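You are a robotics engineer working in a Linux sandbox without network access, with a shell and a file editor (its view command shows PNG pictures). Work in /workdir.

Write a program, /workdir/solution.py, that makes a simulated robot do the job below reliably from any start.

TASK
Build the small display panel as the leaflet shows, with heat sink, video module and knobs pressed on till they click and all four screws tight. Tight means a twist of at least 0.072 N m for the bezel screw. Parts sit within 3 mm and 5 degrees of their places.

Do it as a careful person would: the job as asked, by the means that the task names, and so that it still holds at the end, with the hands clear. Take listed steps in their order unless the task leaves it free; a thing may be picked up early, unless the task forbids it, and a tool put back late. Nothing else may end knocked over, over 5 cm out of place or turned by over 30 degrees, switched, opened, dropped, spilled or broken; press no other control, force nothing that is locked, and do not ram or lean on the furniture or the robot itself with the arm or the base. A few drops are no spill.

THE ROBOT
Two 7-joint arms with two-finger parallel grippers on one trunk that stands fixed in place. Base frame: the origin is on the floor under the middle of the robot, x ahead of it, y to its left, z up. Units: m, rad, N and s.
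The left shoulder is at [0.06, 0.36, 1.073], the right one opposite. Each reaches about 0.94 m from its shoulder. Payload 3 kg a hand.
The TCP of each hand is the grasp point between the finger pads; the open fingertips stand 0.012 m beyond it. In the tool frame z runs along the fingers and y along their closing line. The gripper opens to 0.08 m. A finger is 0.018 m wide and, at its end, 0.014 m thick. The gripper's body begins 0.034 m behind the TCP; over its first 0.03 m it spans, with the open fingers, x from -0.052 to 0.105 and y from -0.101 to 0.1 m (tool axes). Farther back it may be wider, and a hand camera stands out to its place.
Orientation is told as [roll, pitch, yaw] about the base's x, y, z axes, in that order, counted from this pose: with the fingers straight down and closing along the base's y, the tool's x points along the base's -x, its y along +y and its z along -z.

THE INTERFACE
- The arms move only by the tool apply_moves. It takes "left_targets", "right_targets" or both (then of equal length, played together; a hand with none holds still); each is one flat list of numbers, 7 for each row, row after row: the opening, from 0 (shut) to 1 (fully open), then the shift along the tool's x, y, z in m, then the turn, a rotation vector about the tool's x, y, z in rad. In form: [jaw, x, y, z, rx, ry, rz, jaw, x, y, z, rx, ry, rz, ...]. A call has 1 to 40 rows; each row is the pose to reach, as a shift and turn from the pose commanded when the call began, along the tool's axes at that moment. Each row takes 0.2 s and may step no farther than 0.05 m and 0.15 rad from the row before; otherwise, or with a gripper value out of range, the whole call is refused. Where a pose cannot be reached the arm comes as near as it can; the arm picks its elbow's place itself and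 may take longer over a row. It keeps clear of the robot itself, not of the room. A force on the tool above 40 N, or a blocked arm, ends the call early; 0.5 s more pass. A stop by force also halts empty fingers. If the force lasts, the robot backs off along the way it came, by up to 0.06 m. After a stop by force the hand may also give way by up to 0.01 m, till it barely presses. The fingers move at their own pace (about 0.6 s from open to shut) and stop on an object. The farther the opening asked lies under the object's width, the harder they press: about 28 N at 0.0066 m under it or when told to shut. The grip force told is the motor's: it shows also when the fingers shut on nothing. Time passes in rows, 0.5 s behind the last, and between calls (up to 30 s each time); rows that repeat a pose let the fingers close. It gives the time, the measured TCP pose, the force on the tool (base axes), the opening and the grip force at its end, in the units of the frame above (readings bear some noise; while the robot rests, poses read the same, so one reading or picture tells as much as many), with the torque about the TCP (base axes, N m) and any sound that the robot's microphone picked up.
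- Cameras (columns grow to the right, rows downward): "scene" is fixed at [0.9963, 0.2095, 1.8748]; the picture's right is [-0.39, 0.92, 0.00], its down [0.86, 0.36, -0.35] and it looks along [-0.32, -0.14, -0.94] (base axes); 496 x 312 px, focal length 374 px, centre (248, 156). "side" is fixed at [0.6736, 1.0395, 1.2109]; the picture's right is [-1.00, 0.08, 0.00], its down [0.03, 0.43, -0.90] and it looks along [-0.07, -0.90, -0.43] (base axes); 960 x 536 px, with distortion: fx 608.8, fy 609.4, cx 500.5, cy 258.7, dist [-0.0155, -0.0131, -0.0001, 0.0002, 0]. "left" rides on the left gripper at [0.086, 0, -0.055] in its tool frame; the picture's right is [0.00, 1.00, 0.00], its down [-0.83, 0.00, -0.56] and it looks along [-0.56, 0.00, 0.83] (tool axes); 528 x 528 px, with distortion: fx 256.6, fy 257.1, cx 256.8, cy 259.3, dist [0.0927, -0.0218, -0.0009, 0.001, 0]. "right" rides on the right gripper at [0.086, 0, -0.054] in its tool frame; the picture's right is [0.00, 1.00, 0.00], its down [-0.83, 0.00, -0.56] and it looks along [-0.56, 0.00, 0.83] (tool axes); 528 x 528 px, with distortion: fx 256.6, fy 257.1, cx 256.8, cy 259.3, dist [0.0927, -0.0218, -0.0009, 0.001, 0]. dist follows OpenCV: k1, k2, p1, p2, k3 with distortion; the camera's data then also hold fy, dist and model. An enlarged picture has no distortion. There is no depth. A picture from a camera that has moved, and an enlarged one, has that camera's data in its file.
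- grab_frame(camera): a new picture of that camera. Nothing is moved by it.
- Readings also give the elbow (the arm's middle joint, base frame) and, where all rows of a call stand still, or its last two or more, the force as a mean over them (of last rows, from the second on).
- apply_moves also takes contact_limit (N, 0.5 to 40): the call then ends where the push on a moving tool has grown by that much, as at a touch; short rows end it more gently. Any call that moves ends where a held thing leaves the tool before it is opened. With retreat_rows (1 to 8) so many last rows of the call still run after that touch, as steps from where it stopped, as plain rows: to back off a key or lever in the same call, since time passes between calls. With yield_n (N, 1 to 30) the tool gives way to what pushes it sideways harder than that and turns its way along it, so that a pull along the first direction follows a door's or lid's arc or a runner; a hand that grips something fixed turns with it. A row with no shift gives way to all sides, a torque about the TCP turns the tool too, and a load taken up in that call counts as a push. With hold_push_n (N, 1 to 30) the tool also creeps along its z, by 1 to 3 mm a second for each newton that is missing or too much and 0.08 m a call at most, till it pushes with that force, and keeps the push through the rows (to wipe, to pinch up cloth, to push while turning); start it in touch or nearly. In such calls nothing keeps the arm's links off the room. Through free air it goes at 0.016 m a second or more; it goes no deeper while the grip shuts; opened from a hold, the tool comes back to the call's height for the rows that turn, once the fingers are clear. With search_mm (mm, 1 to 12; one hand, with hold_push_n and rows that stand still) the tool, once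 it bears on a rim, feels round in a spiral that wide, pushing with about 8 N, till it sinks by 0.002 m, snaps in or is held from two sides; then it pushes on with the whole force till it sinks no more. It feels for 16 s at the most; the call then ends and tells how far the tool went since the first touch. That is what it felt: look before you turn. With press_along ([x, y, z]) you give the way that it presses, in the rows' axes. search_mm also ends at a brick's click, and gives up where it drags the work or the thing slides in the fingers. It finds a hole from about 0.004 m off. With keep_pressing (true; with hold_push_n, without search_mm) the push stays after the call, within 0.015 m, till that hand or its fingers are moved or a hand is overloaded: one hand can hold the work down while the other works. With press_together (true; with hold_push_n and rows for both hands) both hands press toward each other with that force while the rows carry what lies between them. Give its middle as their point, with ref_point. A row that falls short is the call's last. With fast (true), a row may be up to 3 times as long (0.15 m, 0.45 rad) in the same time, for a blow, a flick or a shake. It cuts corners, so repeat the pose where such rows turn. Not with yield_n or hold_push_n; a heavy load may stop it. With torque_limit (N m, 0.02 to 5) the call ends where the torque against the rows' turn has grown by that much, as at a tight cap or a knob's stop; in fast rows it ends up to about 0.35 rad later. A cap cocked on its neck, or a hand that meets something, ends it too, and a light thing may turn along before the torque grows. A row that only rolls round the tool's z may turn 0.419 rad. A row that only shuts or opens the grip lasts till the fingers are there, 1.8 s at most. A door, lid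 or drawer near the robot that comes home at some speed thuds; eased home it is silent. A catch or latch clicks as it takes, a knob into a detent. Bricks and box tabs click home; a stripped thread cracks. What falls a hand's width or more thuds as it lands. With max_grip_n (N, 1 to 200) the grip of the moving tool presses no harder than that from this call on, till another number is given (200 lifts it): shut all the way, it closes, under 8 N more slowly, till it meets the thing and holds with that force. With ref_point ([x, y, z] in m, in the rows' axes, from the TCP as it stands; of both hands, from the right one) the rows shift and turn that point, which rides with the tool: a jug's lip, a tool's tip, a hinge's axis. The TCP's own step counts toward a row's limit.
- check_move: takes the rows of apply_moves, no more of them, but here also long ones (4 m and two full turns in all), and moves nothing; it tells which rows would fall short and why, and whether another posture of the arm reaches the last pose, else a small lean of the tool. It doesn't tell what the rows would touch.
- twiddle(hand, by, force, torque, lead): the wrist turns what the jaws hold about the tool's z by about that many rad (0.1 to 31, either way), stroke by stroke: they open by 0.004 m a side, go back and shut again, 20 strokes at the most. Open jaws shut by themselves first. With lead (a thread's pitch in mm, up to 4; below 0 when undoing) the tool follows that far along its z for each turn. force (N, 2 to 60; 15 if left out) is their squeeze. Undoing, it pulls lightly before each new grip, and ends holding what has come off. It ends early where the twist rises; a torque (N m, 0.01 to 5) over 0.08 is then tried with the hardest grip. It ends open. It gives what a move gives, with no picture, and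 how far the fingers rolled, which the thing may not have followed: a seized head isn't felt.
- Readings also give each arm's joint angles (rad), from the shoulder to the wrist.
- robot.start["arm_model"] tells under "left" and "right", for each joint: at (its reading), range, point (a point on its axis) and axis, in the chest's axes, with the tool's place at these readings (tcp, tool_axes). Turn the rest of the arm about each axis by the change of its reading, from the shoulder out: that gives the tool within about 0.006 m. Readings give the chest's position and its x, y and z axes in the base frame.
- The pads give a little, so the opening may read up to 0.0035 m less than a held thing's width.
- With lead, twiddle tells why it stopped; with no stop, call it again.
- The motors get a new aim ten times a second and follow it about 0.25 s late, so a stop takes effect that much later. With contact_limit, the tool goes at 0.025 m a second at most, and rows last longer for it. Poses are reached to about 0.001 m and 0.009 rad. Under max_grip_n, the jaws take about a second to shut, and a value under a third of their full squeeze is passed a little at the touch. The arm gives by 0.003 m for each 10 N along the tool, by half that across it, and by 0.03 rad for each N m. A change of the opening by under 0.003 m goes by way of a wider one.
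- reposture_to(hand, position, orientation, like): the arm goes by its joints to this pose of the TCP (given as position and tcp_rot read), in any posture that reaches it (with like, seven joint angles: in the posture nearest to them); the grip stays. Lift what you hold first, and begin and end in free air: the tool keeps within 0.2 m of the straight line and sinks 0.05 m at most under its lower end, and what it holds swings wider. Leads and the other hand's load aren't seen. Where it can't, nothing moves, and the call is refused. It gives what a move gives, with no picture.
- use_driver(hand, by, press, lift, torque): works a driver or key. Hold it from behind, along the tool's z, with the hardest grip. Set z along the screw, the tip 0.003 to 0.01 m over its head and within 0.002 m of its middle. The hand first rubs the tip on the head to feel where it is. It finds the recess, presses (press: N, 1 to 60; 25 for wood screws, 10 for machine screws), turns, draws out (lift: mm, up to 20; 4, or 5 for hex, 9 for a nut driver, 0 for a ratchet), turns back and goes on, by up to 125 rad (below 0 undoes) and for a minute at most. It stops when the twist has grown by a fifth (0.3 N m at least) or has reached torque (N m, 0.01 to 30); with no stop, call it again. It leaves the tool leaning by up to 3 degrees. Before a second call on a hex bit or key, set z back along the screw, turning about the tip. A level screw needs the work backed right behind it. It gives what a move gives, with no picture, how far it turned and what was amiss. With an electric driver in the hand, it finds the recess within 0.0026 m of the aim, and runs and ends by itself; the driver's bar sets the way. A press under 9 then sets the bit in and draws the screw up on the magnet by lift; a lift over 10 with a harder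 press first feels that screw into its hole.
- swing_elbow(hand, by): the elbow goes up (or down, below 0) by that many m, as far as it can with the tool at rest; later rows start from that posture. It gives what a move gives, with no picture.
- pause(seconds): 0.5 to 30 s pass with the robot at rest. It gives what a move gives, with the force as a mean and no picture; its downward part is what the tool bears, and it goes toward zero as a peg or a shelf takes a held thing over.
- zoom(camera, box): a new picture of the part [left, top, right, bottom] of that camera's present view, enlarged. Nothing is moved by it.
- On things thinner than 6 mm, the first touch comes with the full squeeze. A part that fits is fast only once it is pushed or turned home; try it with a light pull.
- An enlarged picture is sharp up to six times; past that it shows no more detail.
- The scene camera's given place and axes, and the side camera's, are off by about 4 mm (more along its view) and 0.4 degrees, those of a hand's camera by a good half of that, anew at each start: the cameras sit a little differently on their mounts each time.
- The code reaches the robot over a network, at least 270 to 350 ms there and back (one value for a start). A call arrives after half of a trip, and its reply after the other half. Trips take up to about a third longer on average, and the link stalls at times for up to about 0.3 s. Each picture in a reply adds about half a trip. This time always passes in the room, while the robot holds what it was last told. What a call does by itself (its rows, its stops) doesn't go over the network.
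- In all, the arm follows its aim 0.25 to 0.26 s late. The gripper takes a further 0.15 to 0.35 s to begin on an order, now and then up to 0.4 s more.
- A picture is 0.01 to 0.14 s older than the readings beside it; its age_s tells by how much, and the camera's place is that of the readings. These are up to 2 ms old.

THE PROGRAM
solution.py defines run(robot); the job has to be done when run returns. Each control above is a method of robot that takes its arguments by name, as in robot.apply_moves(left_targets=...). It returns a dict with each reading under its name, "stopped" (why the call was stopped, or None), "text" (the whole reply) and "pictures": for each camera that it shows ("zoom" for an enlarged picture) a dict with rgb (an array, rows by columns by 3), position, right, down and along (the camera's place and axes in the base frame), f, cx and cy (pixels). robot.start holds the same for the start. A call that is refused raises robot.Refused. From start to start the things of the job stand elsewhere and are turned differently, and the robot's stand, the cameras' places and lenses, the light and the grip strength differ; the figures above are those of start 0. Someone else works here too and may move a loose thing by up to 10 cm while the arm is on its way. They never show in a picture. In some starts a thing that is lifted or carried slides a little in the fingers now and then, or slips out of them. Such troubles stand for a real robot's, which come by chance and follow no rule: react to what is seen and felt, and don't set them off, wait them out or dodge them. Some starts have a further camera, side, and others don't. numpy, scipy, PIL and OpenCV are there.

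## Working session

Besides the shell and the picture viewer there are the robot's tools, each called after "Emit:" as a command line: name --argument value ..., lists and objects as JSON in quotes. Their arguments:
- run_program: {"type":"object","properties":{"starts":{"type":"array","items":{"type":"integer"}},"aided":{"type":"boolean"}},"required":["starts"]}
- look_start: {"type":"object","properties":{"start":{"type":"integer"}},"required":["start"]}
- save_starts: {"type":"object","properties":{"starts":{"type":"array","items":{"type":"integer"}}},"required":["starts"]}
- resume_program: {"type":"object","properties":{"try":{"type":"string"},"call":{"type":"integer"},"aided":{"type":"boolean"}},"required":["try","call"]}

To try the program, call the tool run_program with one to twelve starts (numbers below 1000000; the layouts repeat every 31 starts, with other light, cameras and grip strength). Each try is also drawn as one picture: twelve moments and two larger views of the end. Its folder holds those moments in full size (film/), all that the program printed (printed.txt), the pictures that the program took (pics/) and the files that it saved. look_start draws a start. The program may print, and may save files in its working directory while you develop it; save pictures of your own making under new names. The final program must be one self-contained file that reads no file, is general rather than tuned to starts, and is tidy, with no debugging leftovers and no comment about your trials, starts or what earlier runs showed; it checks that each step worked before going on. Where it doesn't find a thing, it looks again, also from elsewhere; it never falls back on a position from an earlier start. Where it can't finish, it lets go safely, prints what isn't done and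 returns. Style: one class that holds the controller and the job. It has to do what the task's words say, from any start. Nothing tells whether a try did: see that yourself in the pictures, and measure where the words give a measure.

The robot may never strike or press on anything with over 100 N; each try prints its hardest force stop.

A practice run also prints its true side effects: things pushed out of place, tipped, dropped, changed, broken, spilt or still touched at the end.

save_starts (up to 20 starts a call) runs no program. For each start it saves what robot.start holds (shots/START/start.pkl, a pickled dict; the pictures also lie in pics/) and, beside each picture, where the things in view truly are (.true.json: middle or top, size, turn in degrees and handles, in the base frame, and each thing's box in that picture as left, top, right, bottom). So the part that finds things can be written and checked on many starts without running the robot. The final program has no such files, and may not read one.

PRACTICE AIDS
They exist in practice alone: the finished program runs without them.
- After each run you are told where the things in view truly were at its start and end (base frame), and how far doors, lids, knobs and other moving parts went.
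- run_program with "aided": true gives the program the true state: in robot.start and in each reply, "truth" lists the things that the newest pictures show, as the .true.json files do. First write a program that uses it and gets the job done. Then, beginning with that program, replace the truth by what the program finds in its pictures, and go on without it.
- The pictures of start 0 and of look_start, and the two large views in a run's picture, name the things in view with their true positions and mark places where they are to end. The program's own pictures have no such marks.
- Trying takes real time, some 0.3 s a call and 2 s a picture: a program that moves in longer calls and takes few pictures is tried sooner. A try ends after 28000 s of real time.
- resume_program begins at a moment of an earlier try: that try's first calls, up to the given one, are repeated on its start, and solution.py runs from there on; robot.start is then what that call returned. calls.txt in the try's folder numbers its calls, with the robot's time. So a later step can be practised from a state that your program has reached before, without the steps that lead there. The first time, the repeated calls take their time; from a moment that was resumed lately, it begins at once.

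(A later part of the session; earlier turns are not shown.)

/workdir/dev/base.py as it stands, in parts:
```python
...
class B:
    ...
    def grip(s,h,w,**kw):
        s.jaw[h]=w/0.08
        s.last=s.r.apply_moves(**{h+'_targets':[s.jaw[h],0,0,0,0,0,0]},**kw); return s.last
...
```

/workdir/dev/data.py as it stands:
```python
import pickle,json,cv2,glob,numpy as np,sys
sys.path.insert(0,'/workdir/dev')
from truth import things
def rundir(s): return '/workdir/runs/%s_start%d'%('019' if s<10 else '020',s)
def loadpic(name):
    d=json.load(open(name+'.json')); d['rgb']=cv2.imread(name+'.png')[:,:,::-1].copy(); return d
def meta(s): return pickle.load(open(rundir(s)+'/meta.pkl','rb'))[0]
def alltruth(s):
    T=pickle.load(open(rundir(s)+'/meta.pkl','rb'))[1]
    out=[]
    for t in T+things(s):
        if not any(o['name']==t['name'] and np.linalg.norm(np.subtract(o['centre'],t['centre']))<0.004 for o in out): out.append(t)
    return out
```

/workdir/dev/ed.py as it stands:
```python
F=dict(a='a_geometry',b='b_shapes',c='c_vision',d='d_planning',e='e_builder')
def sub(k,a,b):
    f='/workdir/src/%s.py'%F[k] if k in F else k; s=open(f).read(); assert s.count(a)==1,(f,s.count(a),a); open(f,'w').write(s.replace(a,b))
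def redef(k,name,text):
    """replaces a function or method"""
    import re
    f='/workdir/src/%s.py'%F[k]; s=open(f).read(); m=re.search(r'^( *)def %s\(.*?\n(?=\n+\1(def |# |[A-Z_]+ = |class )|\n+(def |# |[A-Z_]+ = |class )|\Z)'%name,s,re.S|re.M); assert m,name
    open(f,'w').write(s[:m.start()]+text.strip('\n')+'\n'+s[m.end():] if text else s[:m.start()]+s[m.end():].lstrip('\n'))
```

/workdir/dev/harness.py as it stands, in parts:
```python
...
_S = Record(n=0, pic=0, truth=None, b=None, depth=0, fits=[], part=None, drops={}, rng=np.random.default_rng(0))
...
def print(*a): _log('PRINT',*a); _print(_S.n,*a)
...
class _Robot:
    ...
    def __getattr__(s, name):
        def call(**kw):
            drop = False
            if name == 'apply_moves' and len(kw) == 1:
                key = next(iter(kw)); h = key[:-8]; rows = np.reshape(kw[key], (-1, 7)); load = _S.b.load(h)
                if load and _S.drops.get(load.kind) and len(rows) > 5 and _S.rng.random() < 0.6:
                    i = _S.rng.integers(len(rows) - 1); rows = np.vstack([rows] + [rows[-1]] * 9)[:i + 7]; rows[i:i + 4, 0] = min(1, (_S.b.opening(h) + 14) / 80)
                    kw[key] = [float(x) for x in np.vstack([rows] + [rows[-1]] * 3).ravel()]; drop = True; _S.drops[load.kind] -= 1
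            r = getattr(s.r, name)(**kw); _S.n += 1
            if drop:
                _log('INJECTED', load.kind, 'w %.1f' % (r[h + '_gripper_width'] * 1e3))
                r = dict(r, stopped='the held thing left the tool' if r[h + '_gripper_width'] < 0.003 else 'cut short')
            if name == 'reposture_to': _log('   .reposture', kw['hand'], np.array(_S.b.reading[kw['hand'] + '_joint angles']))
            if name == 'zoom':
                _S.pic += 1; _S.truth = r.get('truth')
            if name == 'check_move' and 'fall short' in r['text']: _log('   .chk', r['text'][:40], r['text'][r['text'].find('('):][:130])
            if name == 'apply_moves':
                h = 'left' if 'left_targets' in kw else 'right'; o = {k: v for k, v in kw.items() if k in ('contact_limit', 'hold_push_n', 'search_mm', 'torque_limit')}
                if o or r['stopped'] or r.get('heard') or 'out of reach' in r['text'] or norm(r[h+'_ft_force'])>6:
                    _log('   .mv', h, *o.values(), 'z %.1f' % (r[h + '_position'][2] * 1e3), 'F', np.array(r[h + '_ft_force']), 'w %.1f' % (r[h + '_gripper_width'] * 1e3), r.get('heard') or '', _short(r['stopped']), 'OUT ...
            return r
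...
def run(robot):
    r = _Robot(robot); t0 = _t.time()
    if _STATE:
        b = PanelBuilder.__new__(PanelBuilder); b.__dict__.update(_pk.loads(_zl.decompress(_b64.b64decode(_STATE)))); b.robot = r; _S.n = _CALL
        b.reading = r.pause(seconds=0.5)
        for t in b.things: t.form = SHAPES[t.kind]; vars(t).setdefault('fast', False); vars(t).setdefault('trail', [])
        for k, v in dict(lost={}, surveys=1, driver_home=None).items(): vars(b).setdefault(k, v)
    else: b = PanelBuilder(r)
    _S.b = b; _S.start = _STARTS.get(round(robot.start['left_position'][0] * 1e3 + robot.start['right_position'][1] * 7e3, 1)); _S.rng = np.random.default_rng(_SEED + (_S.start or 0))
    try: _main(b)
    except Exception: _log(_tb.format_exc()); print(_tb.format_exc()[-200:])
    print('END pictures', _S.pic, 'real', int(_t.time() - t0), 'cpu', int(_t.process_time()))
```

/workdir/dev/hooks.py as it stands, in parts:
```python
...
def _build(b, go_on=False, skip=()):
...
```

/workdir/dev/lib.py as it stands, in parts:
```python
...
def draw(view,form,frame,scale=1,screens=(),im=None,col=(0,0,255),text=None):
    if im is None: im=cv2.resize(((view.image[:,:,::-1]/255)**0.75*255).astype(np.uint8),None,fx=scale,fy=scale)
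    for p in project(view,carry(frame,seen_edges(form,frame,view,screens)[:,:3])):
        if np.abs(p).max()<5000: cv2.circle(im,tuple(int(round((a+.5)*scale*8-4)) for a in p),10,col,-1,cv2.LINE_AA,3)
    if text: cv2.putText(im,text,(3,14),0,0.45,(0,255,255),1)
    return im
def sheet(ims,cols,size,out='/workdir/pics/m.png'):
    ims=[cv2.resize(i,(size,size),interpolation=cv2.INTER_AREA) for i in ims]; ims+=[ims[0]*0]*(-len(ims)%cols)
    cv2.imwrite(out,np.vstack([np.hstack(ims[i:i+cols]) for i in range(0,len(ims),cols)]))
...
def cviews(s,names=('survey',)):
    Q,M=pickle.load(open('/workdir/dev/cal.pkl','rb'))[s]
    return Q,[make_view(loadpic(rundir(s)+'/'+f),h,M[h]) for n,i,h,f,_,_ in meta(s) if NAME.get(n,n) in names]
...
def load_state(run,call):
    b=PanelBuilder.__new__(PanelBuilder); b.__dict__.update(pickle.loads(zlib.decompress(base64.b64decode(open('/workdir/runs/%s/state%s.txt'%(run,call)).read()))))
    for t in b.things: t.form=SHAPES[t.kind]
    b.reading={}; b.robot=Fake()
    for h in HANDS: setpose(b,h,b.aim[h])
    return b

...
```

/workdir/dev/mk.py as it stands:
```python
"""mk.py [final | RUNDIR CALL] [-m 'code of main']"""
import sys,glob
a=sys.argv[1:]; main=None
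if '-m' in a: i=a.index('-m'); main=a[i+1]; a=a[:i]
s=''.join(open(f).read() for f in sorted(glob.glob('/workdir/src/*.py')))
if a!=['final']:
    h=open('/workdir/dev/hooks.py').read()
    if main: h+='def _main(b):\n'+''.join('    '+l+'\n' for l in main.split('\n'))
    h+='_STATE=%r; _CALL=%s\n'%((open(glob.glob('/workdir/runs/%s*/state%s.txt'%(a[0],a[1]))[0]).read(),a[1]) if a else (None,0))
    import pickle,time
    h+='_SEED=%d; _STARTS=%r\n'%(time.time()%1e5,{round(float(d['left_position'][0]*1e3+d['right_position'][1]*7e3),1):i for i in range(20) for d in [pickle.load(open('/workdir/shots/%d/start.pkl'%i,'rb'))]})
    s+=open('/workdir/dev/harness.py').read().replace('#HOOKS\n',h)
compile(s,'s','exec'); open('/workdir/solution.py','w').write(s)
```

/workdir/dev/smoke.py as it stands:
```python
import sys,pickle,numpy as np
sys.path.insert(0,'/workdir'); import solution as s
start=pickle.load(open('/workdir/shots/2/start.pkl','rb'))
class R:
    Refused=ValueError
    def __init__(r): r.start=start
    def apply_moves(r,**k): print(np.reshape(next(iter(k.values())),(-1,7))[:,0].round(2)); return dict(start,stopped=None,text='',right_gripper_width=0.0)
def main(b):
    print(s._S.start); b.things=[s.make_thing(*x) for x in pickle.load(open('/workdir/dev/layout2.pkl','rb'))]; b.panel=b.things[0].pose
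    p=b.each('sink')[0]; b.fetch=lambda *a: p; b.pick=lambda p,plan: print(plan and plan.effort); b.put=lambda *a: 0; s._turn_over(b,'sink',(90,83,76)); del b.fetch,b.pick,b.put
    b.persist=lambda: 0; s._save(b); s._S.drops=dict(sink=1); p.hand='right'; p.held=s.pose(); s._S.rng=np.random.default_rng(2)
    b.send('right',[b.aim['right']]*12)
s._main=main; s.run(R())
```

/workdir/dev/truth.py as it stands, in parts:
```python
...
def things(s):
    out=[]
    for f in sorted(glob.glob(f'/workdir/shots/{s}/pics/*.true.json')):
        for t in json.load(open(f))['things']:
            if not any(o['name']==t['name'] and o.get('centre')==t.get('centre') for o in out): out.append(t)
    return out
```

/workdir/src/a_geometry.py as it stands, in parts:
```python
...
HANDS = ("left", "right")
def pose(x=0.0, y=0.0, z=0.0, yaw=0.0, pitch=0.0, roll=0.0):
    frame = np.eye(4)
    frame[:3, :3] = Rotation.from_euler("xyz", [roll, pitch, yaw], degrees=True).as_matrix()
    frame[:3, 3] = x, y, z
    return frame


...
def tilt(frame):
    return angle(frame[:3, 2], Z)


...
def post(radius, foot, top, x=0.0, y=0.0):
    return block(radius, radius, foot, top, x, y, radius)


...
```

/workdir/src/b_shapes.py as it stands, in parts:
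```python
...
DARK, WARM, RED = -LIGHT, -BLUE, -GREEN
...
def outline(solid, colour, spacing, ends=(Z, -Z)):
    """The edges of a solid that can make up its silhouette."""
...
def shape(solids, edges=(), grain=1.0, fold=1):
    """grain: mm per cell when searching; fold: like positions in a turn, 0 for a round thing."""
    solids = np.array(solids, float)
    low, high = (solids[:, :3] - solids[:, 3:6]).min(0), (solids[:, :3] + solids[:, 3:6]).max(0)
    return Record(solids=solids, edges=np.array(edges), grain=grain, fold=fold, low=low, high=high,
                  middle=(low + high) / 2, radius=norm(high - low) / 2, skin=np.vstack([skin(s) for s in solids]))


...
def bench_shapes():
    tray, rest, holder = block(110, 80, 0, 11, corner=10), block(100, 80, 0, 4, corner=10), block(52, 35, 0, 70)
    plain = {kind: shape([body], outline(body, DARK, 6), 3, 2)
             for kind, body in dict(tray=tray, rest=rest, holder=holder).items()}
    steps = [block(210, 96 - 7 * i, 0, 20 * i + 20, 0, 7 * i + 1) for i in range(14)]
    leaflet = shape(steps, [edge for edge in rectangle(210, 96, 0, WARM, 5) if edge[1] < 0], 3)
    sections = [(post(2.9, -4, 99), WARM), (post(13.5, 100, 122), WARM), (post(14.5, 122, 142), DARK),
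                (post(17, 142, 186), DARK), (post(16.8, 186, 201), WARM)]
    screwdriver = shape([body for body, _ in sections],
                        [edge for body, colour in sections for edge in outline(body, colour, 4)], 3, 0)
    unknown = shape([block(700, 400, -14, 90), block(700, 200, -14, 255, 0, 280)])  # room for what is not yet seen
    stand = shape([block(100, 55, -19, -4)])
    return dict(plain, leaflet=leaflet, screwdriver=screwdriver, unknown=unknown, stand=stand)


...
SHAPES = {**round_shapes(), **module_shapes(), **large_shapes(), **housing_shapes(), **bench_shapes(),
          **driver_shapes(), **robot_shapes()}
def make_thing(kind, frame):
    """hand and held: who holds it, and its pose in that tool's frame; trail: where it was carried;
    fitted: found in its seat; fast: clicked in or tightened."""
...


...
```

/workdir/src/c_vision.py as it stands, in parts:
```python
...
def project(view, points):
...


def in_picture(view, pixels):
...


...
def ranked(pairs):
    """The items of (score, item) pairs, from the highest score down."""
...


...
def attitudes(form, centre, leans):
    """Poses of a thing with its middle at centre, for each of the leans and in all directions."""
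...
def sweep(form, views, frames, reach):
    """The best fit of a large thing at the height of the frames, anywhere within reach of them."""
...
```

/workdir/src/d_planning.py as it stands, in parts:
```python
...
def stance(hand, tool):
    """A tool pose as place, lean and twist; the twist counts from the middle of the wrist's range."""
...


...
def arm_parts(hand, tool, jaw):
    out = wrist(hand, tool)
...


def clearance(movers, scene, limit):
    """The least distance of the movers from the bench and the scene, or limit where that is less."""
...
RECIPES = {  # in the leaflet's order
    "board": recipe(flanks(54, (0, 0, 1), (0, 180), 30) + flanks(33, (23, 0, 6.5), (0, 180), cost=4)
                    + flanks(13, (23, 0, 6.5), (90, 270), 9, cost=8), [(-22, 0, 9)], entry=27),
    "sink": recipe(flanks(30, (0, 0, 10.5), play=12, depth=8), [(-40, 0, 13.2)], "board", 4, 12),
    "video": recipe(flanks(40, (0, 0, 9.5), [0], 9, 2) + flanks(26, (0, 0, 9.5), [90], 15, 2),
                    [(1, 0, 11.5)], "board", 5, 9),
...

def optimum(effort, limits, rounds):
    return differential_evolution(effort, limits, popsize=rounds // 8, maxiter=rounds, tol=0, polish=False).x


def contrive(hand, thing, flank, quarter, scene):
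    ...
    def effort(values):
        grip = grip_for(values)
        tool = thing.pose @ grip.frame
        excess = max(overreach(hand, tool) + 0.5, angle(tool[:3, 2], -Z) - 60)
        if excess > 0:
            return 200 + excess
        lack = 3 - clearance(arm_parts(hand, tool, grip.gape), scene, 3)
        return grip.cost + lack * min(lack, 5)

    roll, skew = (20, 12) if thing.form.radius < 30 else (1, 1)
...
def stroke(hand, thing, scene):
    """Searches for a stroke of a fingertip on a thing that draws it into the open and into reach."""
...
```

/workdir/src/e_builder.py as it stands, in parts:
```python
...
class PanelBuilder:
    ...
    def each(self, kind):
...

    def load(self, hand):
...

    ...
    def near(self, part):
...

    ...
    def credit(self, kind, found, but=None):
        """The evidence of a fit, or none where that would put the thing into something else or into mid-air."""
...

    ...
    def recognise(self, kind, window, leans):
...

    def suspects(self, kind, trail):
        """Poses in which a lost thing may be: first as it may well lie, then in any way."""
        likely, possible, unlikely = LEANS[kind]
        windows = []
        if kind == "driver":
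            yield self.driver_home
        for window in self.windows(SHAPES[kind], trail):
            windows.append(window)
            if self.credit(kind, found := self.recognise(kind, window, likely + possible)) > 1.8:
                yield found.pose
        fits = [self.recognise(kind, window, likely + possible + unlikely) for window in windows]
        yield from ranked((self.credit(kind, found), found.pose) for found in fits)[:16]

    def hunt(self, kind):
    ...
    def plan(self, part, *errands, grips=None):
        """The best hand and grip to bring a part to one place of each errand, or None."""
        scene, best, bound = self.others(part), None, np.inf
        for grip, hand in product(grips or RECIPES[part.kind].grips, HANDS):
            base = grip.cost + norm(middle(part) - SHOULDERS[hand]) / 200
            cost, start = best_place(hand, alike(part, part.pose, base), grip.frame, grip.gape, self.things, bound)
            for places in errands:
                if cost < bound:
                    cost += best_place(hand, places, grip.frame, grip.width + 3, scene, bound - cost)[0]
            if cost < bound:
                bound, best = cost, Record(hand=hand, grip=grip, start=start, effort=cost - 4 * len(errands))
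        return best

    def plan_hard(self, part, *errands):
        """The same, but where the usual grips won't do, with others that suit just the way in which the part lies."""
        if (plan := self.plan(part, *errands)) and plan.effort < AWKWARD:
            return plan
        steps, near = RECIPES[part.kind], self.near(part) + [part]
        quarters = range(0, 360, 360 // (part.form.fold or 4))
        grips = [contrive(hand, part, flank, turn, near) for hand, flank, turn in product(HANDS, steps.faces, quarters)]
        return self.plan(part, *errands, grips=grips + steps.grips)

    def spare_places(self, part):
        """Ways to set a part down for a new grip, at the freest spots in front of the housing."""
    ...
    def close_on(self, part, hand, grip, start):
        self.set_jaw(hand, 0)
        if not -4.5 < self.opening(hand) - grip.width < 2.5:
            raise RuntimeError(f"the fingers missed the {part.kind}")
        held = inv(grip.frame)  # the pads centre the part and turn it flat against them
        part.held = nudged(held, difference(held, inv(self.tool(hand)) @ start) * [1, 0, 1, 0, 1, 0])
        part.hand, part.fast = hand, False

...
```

View /workdir/pics/m.png

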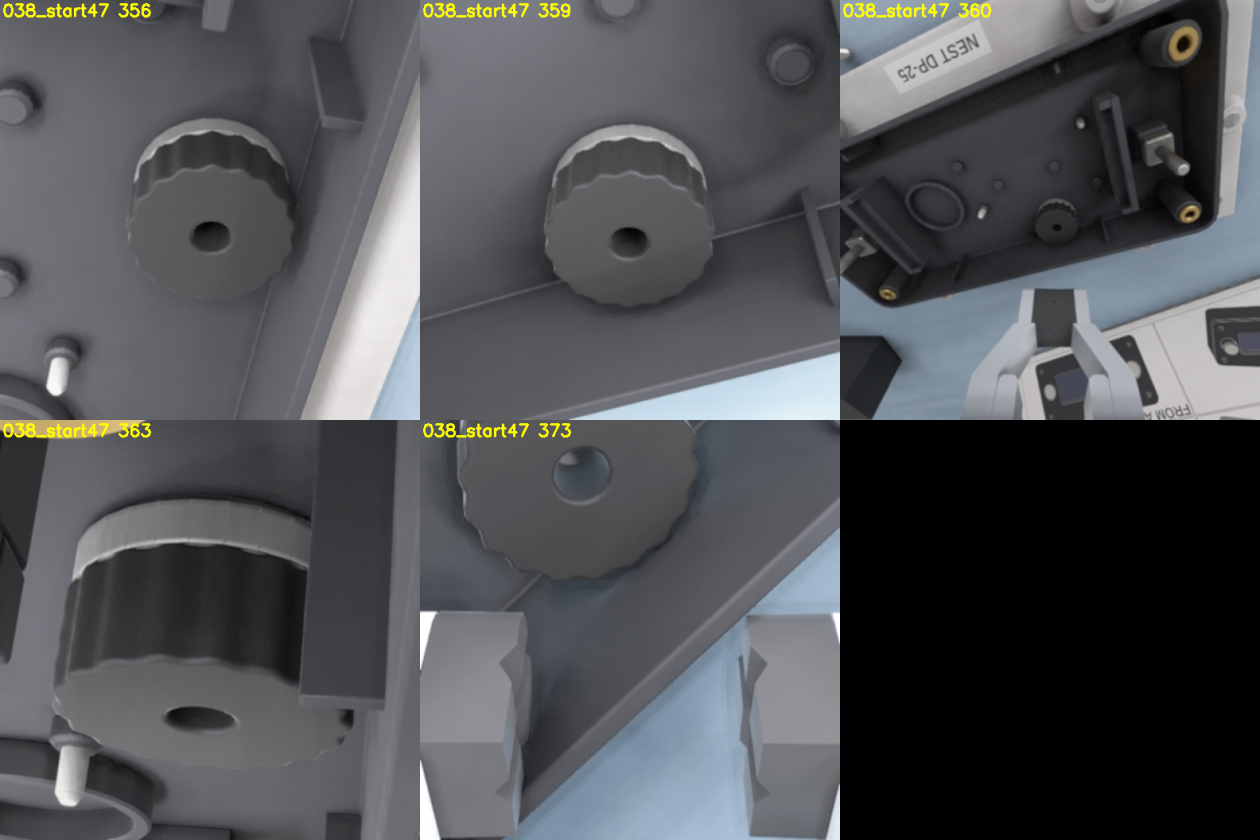

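```bash
cd /workdir/dev; cat > t19.py <<'EOF'
from lib import *
F=SHAPES['screwdriver']; ims=[]
for s in (0,16,5):
    Q,V=cviews(s); t=[t for t in alltruth(s) if t['name']=='cross screwdriver'][0]; c=np.array(t['centre'])*1e3
    V=sorted([v for v in V if in_picture(v,project(v,c))],key=lambda v:norm(v.pose[:3,3]-c))[:4]
    r=sweep(F,V,attitudes(F,np.r_[c[:2],753],[87]),20); print(s,t['centre'],t['tilt'],t['foot_top_z'],t['size'],r.quality,len(V))
    for v in V[:2]:
        im=draw(v,F,r.pose,3); p=(project(v,c)*3).astype(int); ims.append(cv2.getRectSubPix(im,(700,700),(int(p[0]),int(p[1]))))
sheet(ims,3,500)
EOF
python3 t19.py
```

```text
0 [0.782, -0.24, 0.755] 0 [0.74, 0.771] [0.204, 0.034, 0.031] 0.5552592978313943 4
16 [0.773, -0.388, 0.755] 0 [0.74, 0.771] [0.204, 0.034, 0.031] 0.5804984927635137 3
5 [0.78, -0.314, 0.755] 0 [0.74, 0.771] [0.204, 0.034, 0.031] 0.5197805361891487 4
```

View /workdir/pics/m.png

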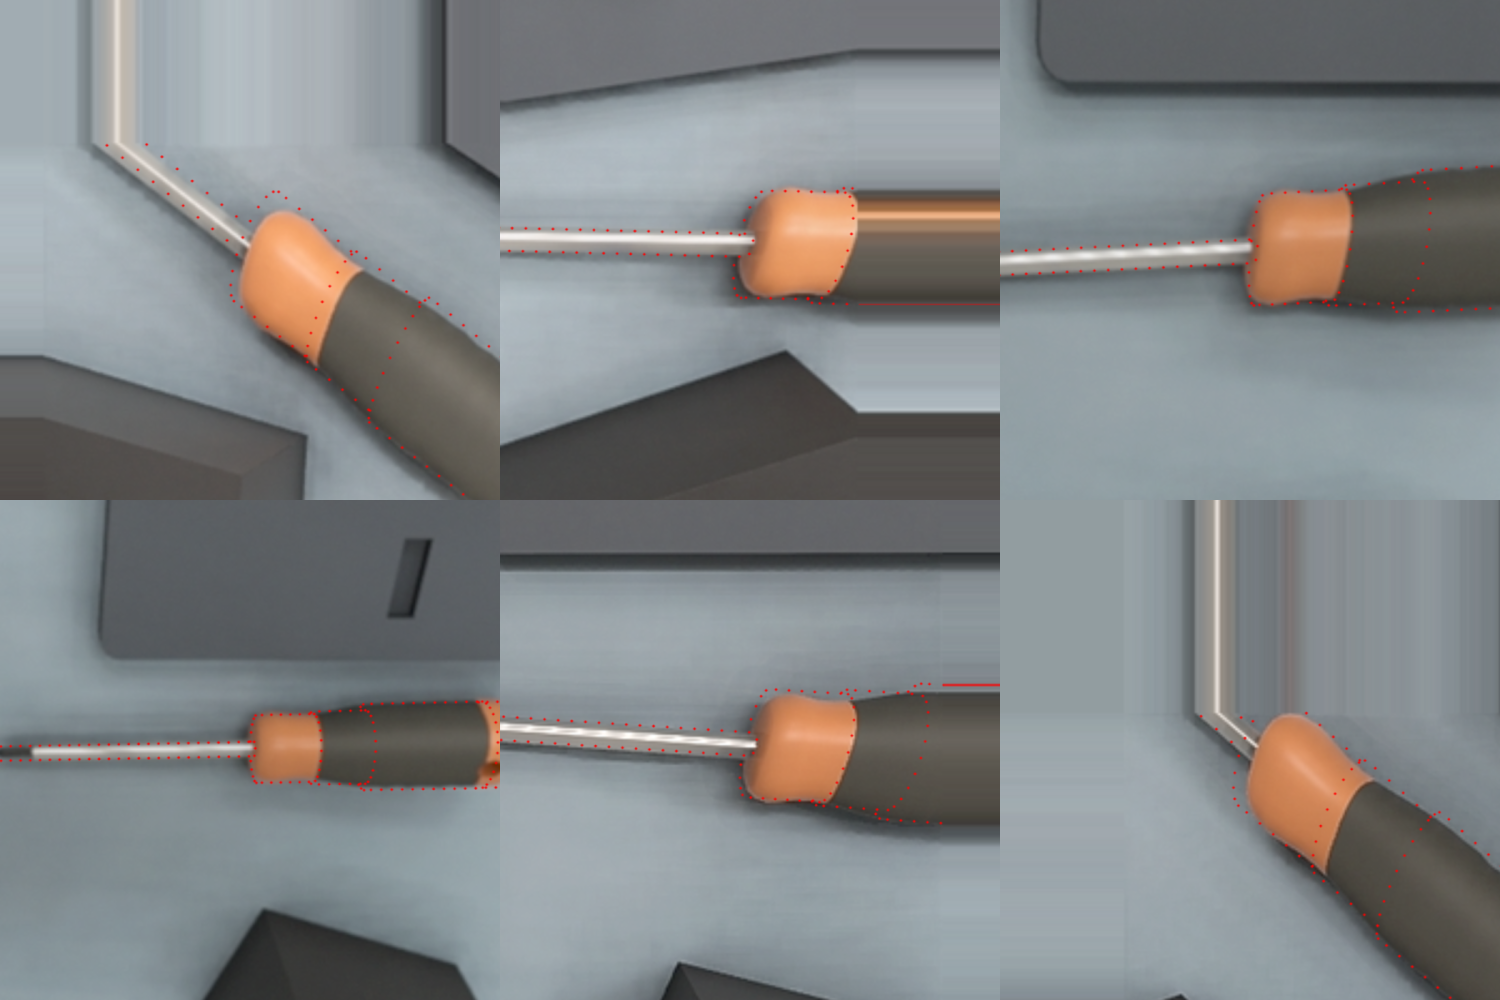

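```bash
cd /workdir/dev; python3 - <<'EOF'
from ed import *
sub('b','''    sections = [(post(2.9, -4, 99), WARM), (post(13.5, 100, 122), WARM), (post(14.5, 122, 142), DARK),
                (post(17, 142, 186), DARK), (post(16.8, 186, 201), WARM)]
    screwdriver = shape([body for body, _ in sections],
                        [edge for body, colour in sections for edge in outline(body, colour, 4)], 3, 0)
''','''    neck, handle, cap = post(13.5, 100, 122), post(17, 142, 186), post(16.8, 186, 201)
    sides = outline(post(2.9, 12, 99), WARM, 4, ()) + outline(handle, DARK, 4, ())
    screwdriver = shape([post(2.9, -4, 99), neck, post(15, 122, 142), handle, cap],
                        sides + outline(neck, WARM, 4) + outline(cap, WARM, 4), 3, 0)
''')
sub('d','''        lack = 3 - clearance(arm_parts(hand, tool, grip.gape), scene, 3)
        return grip.cost + lack * min(lack, 5)
''','''        lack = 3 - clearance(arm_parts(hand, tool, grip.gape), scene + [thing], 3) + snag(hand, tool, grip, scene)
        return grip.cost + lack * min(lack, 5)
''')
sub('d','''def optimum(effort''','''def snag(hand, tool, grip, scene):
    """How deep the fingers would shut into something that lies between them and their part."""
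    return -clearance(arm_parts(hand, tool, grip.width + 1)[:2], scene, 0)


def optimum(effort''')
sub('e','''        steps, near = RECIPES[part.kind], self.near(part) + [part]
''','''        steps, near = RECIPES[part.kind], self.near(part)
''')
sub('e','''            if cost < bound:
                bound, best = cost, Record(hand''','''            if cost < bound and not snag(hand, start @ grip.frame, grip, scene):
                bound, best = cost, Record(hand''')
sub('e','''            raise RuntimeError(f"the fingers missed the {part.kind}")
''','''            raise RuntimeError(f"the fingers missed the {part.kind}")
        if norm(self.reading[f"{hand}_ft_force"]) > 6:
            raise RuntimeError(f"the fingers caught something beside the {part.kind}")
''')
sub('e','''        fits = [self.recognise(kind, window, likely + possible + unlikely) for window in windows]
        yield from ranked((self.credit(kind, found), found.pose) for found in fits)[:16]
''','''        fits = [self.recognise(kind, window, likely + possible + unlikely) for window in windows]
        yield from ranked((found.evidence, found.pose) for found in fits if self.credit(kind, found) > 0)[:16]
''')
EOF
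python3 t19.py; cat > t20.py <<'EOF'
from lib import *
import time
b=load_state('038_start47',353)
k=min(b.each('knob'),key=lambda t:-tilt(t.pose))
for i in range(3):
    t=time.time(); pl=b.spare_places(k); p=b.plan_hard(k,pl); print(p and (p.hand,p.effort,stance(p.hand,p.start@p.grip.frame),p.grip.gape),time.time()-t)
    p=b.plan_hard(k); print(' no errand',p and (p.hand,p.effort,stance(p.hand,p.start@p.grip.frame),p.grip.gape))
    t=time.time(); s=min((stroke(h,k,b.near(k)) for h in HANDS),key=lambda e:e.effort); print(' stroke',s.effort,s.room,s.shift@b.panel[:3,:3],time.time()-t)
EOF
python3 t20.py
```

```text
0 [0.782, -0.24, 0.755] 0 [0.74, 0.771] [0.204, 0.034, 0.031] 0.6220973925739801 4
16 [0.773, -0.388, 0.755] 0 [0.74, 0.771] [0.204, 0.034, 0.031] 0.6867070813428431 3
5 [0.78, -0.314, 0.755] 0 [0.74, 0.771] [0.204, 0.034, 0.031] 0.6262467560435218 4
('right', np.float64(3.5368160531235864), array([ 637.28, -428.16,  765.42,   -0.38,   -0.17,   74.88]), np.float64(37.01967610578034)) 21.02489399909973
 no errand ('right', np.float64(6.817028032747309), array([ 637.42, -428.84,  765.23,   -0.02,    0.01,   72.13]), np.float64(37.038631440777195))
 stroke 251.67919418195493 2.0 [  4.45 -39.75   0.  ] 26.64096450805664
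('right', np.float64(3.3884217585400203), array([ 637.82, -429.34,  765.31,   -0.06,    0.  ,   75.34]), np.float64(37.05831645063951)) 20.443619966506958
 no errand ('right', np.float64(6.766288683596569), array([ 637.69, -429.1 ,  765.35,   -0.13,   -0.06,   75.03]), np.float64(36.96821950814828))
 stroke 251.71366078178164 2.0 [-10.24 -38.67   0.  ] 28.5793399810791
('right', np.float64(3.5790917795023436), array([ 636.29, -425.88,  765.29,   -0.12,   -0.11,   76.11]), np.float64(37.09080302340659)) 20.906632661819458
 no errand ('right', np.float64(6.836745897289291), array([ 638.06, -429.99,  765.3 ,    0.  ,    0.06,   74.82]), np.float64(37.02547236759626))
 stroke 251.68711772484627 2.0 [ -4.91 -39.7    0.  ] 27.220849752426147
```

```bash
cd /workdir/dev; cat > t20.py <<'EOF'
from lib import *
import time
from multiprocessing import Pool
b=load_state('038_start47',353)
k=make_thing('knob',b.panel@pose(-28,37.9,22,0,180)); b.things.append(k)
def job(i):
    np.random.seed(i)
    t=time.time(); pl=b.spare_places(k); p=b.plan_hard(k,pl); print(p and (p.hand,p.effort,stance(p.hand,p.start@p.grip.frame),p.grip.gape,clearance(arm_parts(p.hand,p.start@p.grip.frame,p.grip.gape),b.things,9)),time.time()-t)
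    t=time.time(); s=min((stroke(h,k,b.near(k)) for h in HANDS),key=lambda e:e.effort); print(' stroke',s.effort,s.room,s.shift@b.panel[:3,:3],time.time()-t)
with Pool(2) as P: P.map(job,range(4))
EOF
python3 t20.py
```

```text
(no output)
```

```bash
cd /workdir/dev; python3 -u t20.py
```

```text
('left', np.float64(53.129938023894226), array([776.56,  18.07, 778.72,   2.25, -15.07,  67.31]), np.float64(37.797911950791715), np.float64(2.8835481650004704)) 85.78454065322876
('left', np.float64(50.22328232782544), array([776.15,  18.09, 779.2 ,   2.3 , -16.99,  67.31]), np.float64(37.82160951819213), np.float64(3.006639386590992)) 85.8625214099884
 stroke 41.56618827697086 2.0 [  1.1  -39.98   0.  ] 89.34050726890564
 stroke 41.31262931075695 2.0 [ -6.77 -39.42   0.  ] 94.37012124061584
('left', np.float64(49.35073356739731), array([775.72,  18.24, 778.72,   2.77, -19.82,  64.83]), np.float64(38.205434359306906), np.float64(2.8782182341466296)) 72.18994212150574
('left', np.float64(49.672485271642536), array([776.67,  17.91, 779.03,   2.88, -16.98,  68.16]), np.float64(37.865781393262374), np.float64(2.8502207366325365)) 78.06091618537903
 stroke 41.25761293260822 2.0 [ -6.2  -39.52   0.  ] 82.04465770721436
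 stroke 41.60650034630598 2.0 [ -6.61 -39.45   0.  ] 99.0921049118042
```

```bash
cd /workdir/dev; python3 - <<'EOF'
from ed import *
sub('harness.py',"_S.rng = np.random.default_rng(_SEED + (_S.start or 0))","_S.rng = np.random.default_rng(_SEED + int(robot.start['left_position'][0] * 1e4))")
sub('harness.py',"_S.rng.random() < 0.6","_S.rng.random() < (0.35 if load.kind in ('screw', 'driver') else 0.6)")
EOF
cat > main_drop2.txt <<'EOF'
kinds = list(_S.rng.choice(['sink', 'video', 'speaker', 'knob', 'board', 'display', 'bezel', 'driver'], 2, replace=False, p=np.array([1, 1, 1, 2, 1, 1, 1, 2]) / 10))
_S.drops = dict({str(k): 1 for k in kinds}, screw=2); print(_S.drops)
_build(b, True, [] if 'driver' in kinds else ['driver'])
EOF
python3 mk.py -m "$(cat main_drop2.txt)"; mkdir -p /tmp/smoke; cd /tmp/smoke && timeout 400 python3 /workdir/dev/smoke.py 2>&1 | tail -5
```

```text
  File "/workdir/solution.py", line 922, in lose
    raise RuntimeError(f"the {part.kind} {how}")
RuntimeError: the sink slipped out of the fingers

1 END pictures 0 real 5 cpu 6
```

```bash
cd /tmp/smoke; cat /workdir/dev/smoke.py; tail -30 log.txt | cut -c1-200
```

```text
import sys,pickle,numpy as np
sys.path.insert(0,'/workdir'); import solution as s
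start=pickle.load(open('/workdir/shots/2/start.pkl','rb'))
class R:
    Refused=ValueError
    def __init__(r): r.start=start
    def apply_moves(r,**k): print(np.reshape(next(iter(k.values())),(-1,7))[:,0].round(2)); return dict(start,stopped=None,text='',right_gripper_width=0.0)
def main(b):
    print(s._S.start); b.things=[s.make_thing(*x) for x in pickle.load(open('/workdir/dev/layout2.pkl','rb'))]; b.panel=b.things[0].pose
    p=b.each('sink')[0]; b.fetch=lambda *a: p; b.pick=lambda p,plan: print(plan and plan.effort); b.put=lambda *a: 0; s._turn_over(b,'sink',(90,83,76)); del b.fetch,b.pick,b.put
    b.persist=lambda: 0; s._save(b); s._S.drops=dict(sink=1); p.hand='right'; p.held=s.pose(); s._S.rng=np.random.default_rng(2)
    b.send('right',[b.aim['right']]*12)
s._main=main; s.run(R())
   0    0 plan sink right w30 cost 11.8 grip 30 pick [-12.7 -27.2 -85.1] cpu 6
   0    0 TURNED sink (159.8 -118.2 -13.8 y-25.0 t0.0) saved 0
   1    0 INJECTED sink w 0.0
   1    0    .mv right z 1069.3 F [0.2 0.8 0.3] w 0.0  the held thing left the tool 
   1    0 Traceback (most recent call last):
  File "/workdir/solution.py", line 1806, in run
    try: _main(b)
         ~~~~~^^^
  File "/workdir/dev/smoke.py", line 12, in main
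    b.send('right',[b.aim['right']]*12)
    ~~~~~~^^^^^^^^^^^^^^^^^^^^^^^^^^^^^
  File "/workdir/solution.py", line 971, in send
    self.lose(load, "slipped out of the fingers")
    ~~~~~~~~~^^^^^^^^^^^^^^^^^^^^^^^^^^^^^^^^^^^^
  File "/workdir/solution.py", line 922, in lose
    raise RuntimeError(f"the {part.kind} {how}")
RuntimeError: the sink slipped out of the fingers

   1    0 PRINT )
    ~~~~~~~~~^^^^^^^^^^^^^^^^^^^^^^^^^^^^^^^^^^^^
  File "/workdir/solution.py", line 922, in lose
    raise RuntimeError(f"the {part.kind} {how}")
RuntimeError: the sink slipped out of the fingers

   1    0 PRINT END pictures 0 real 5 cpu 6
```

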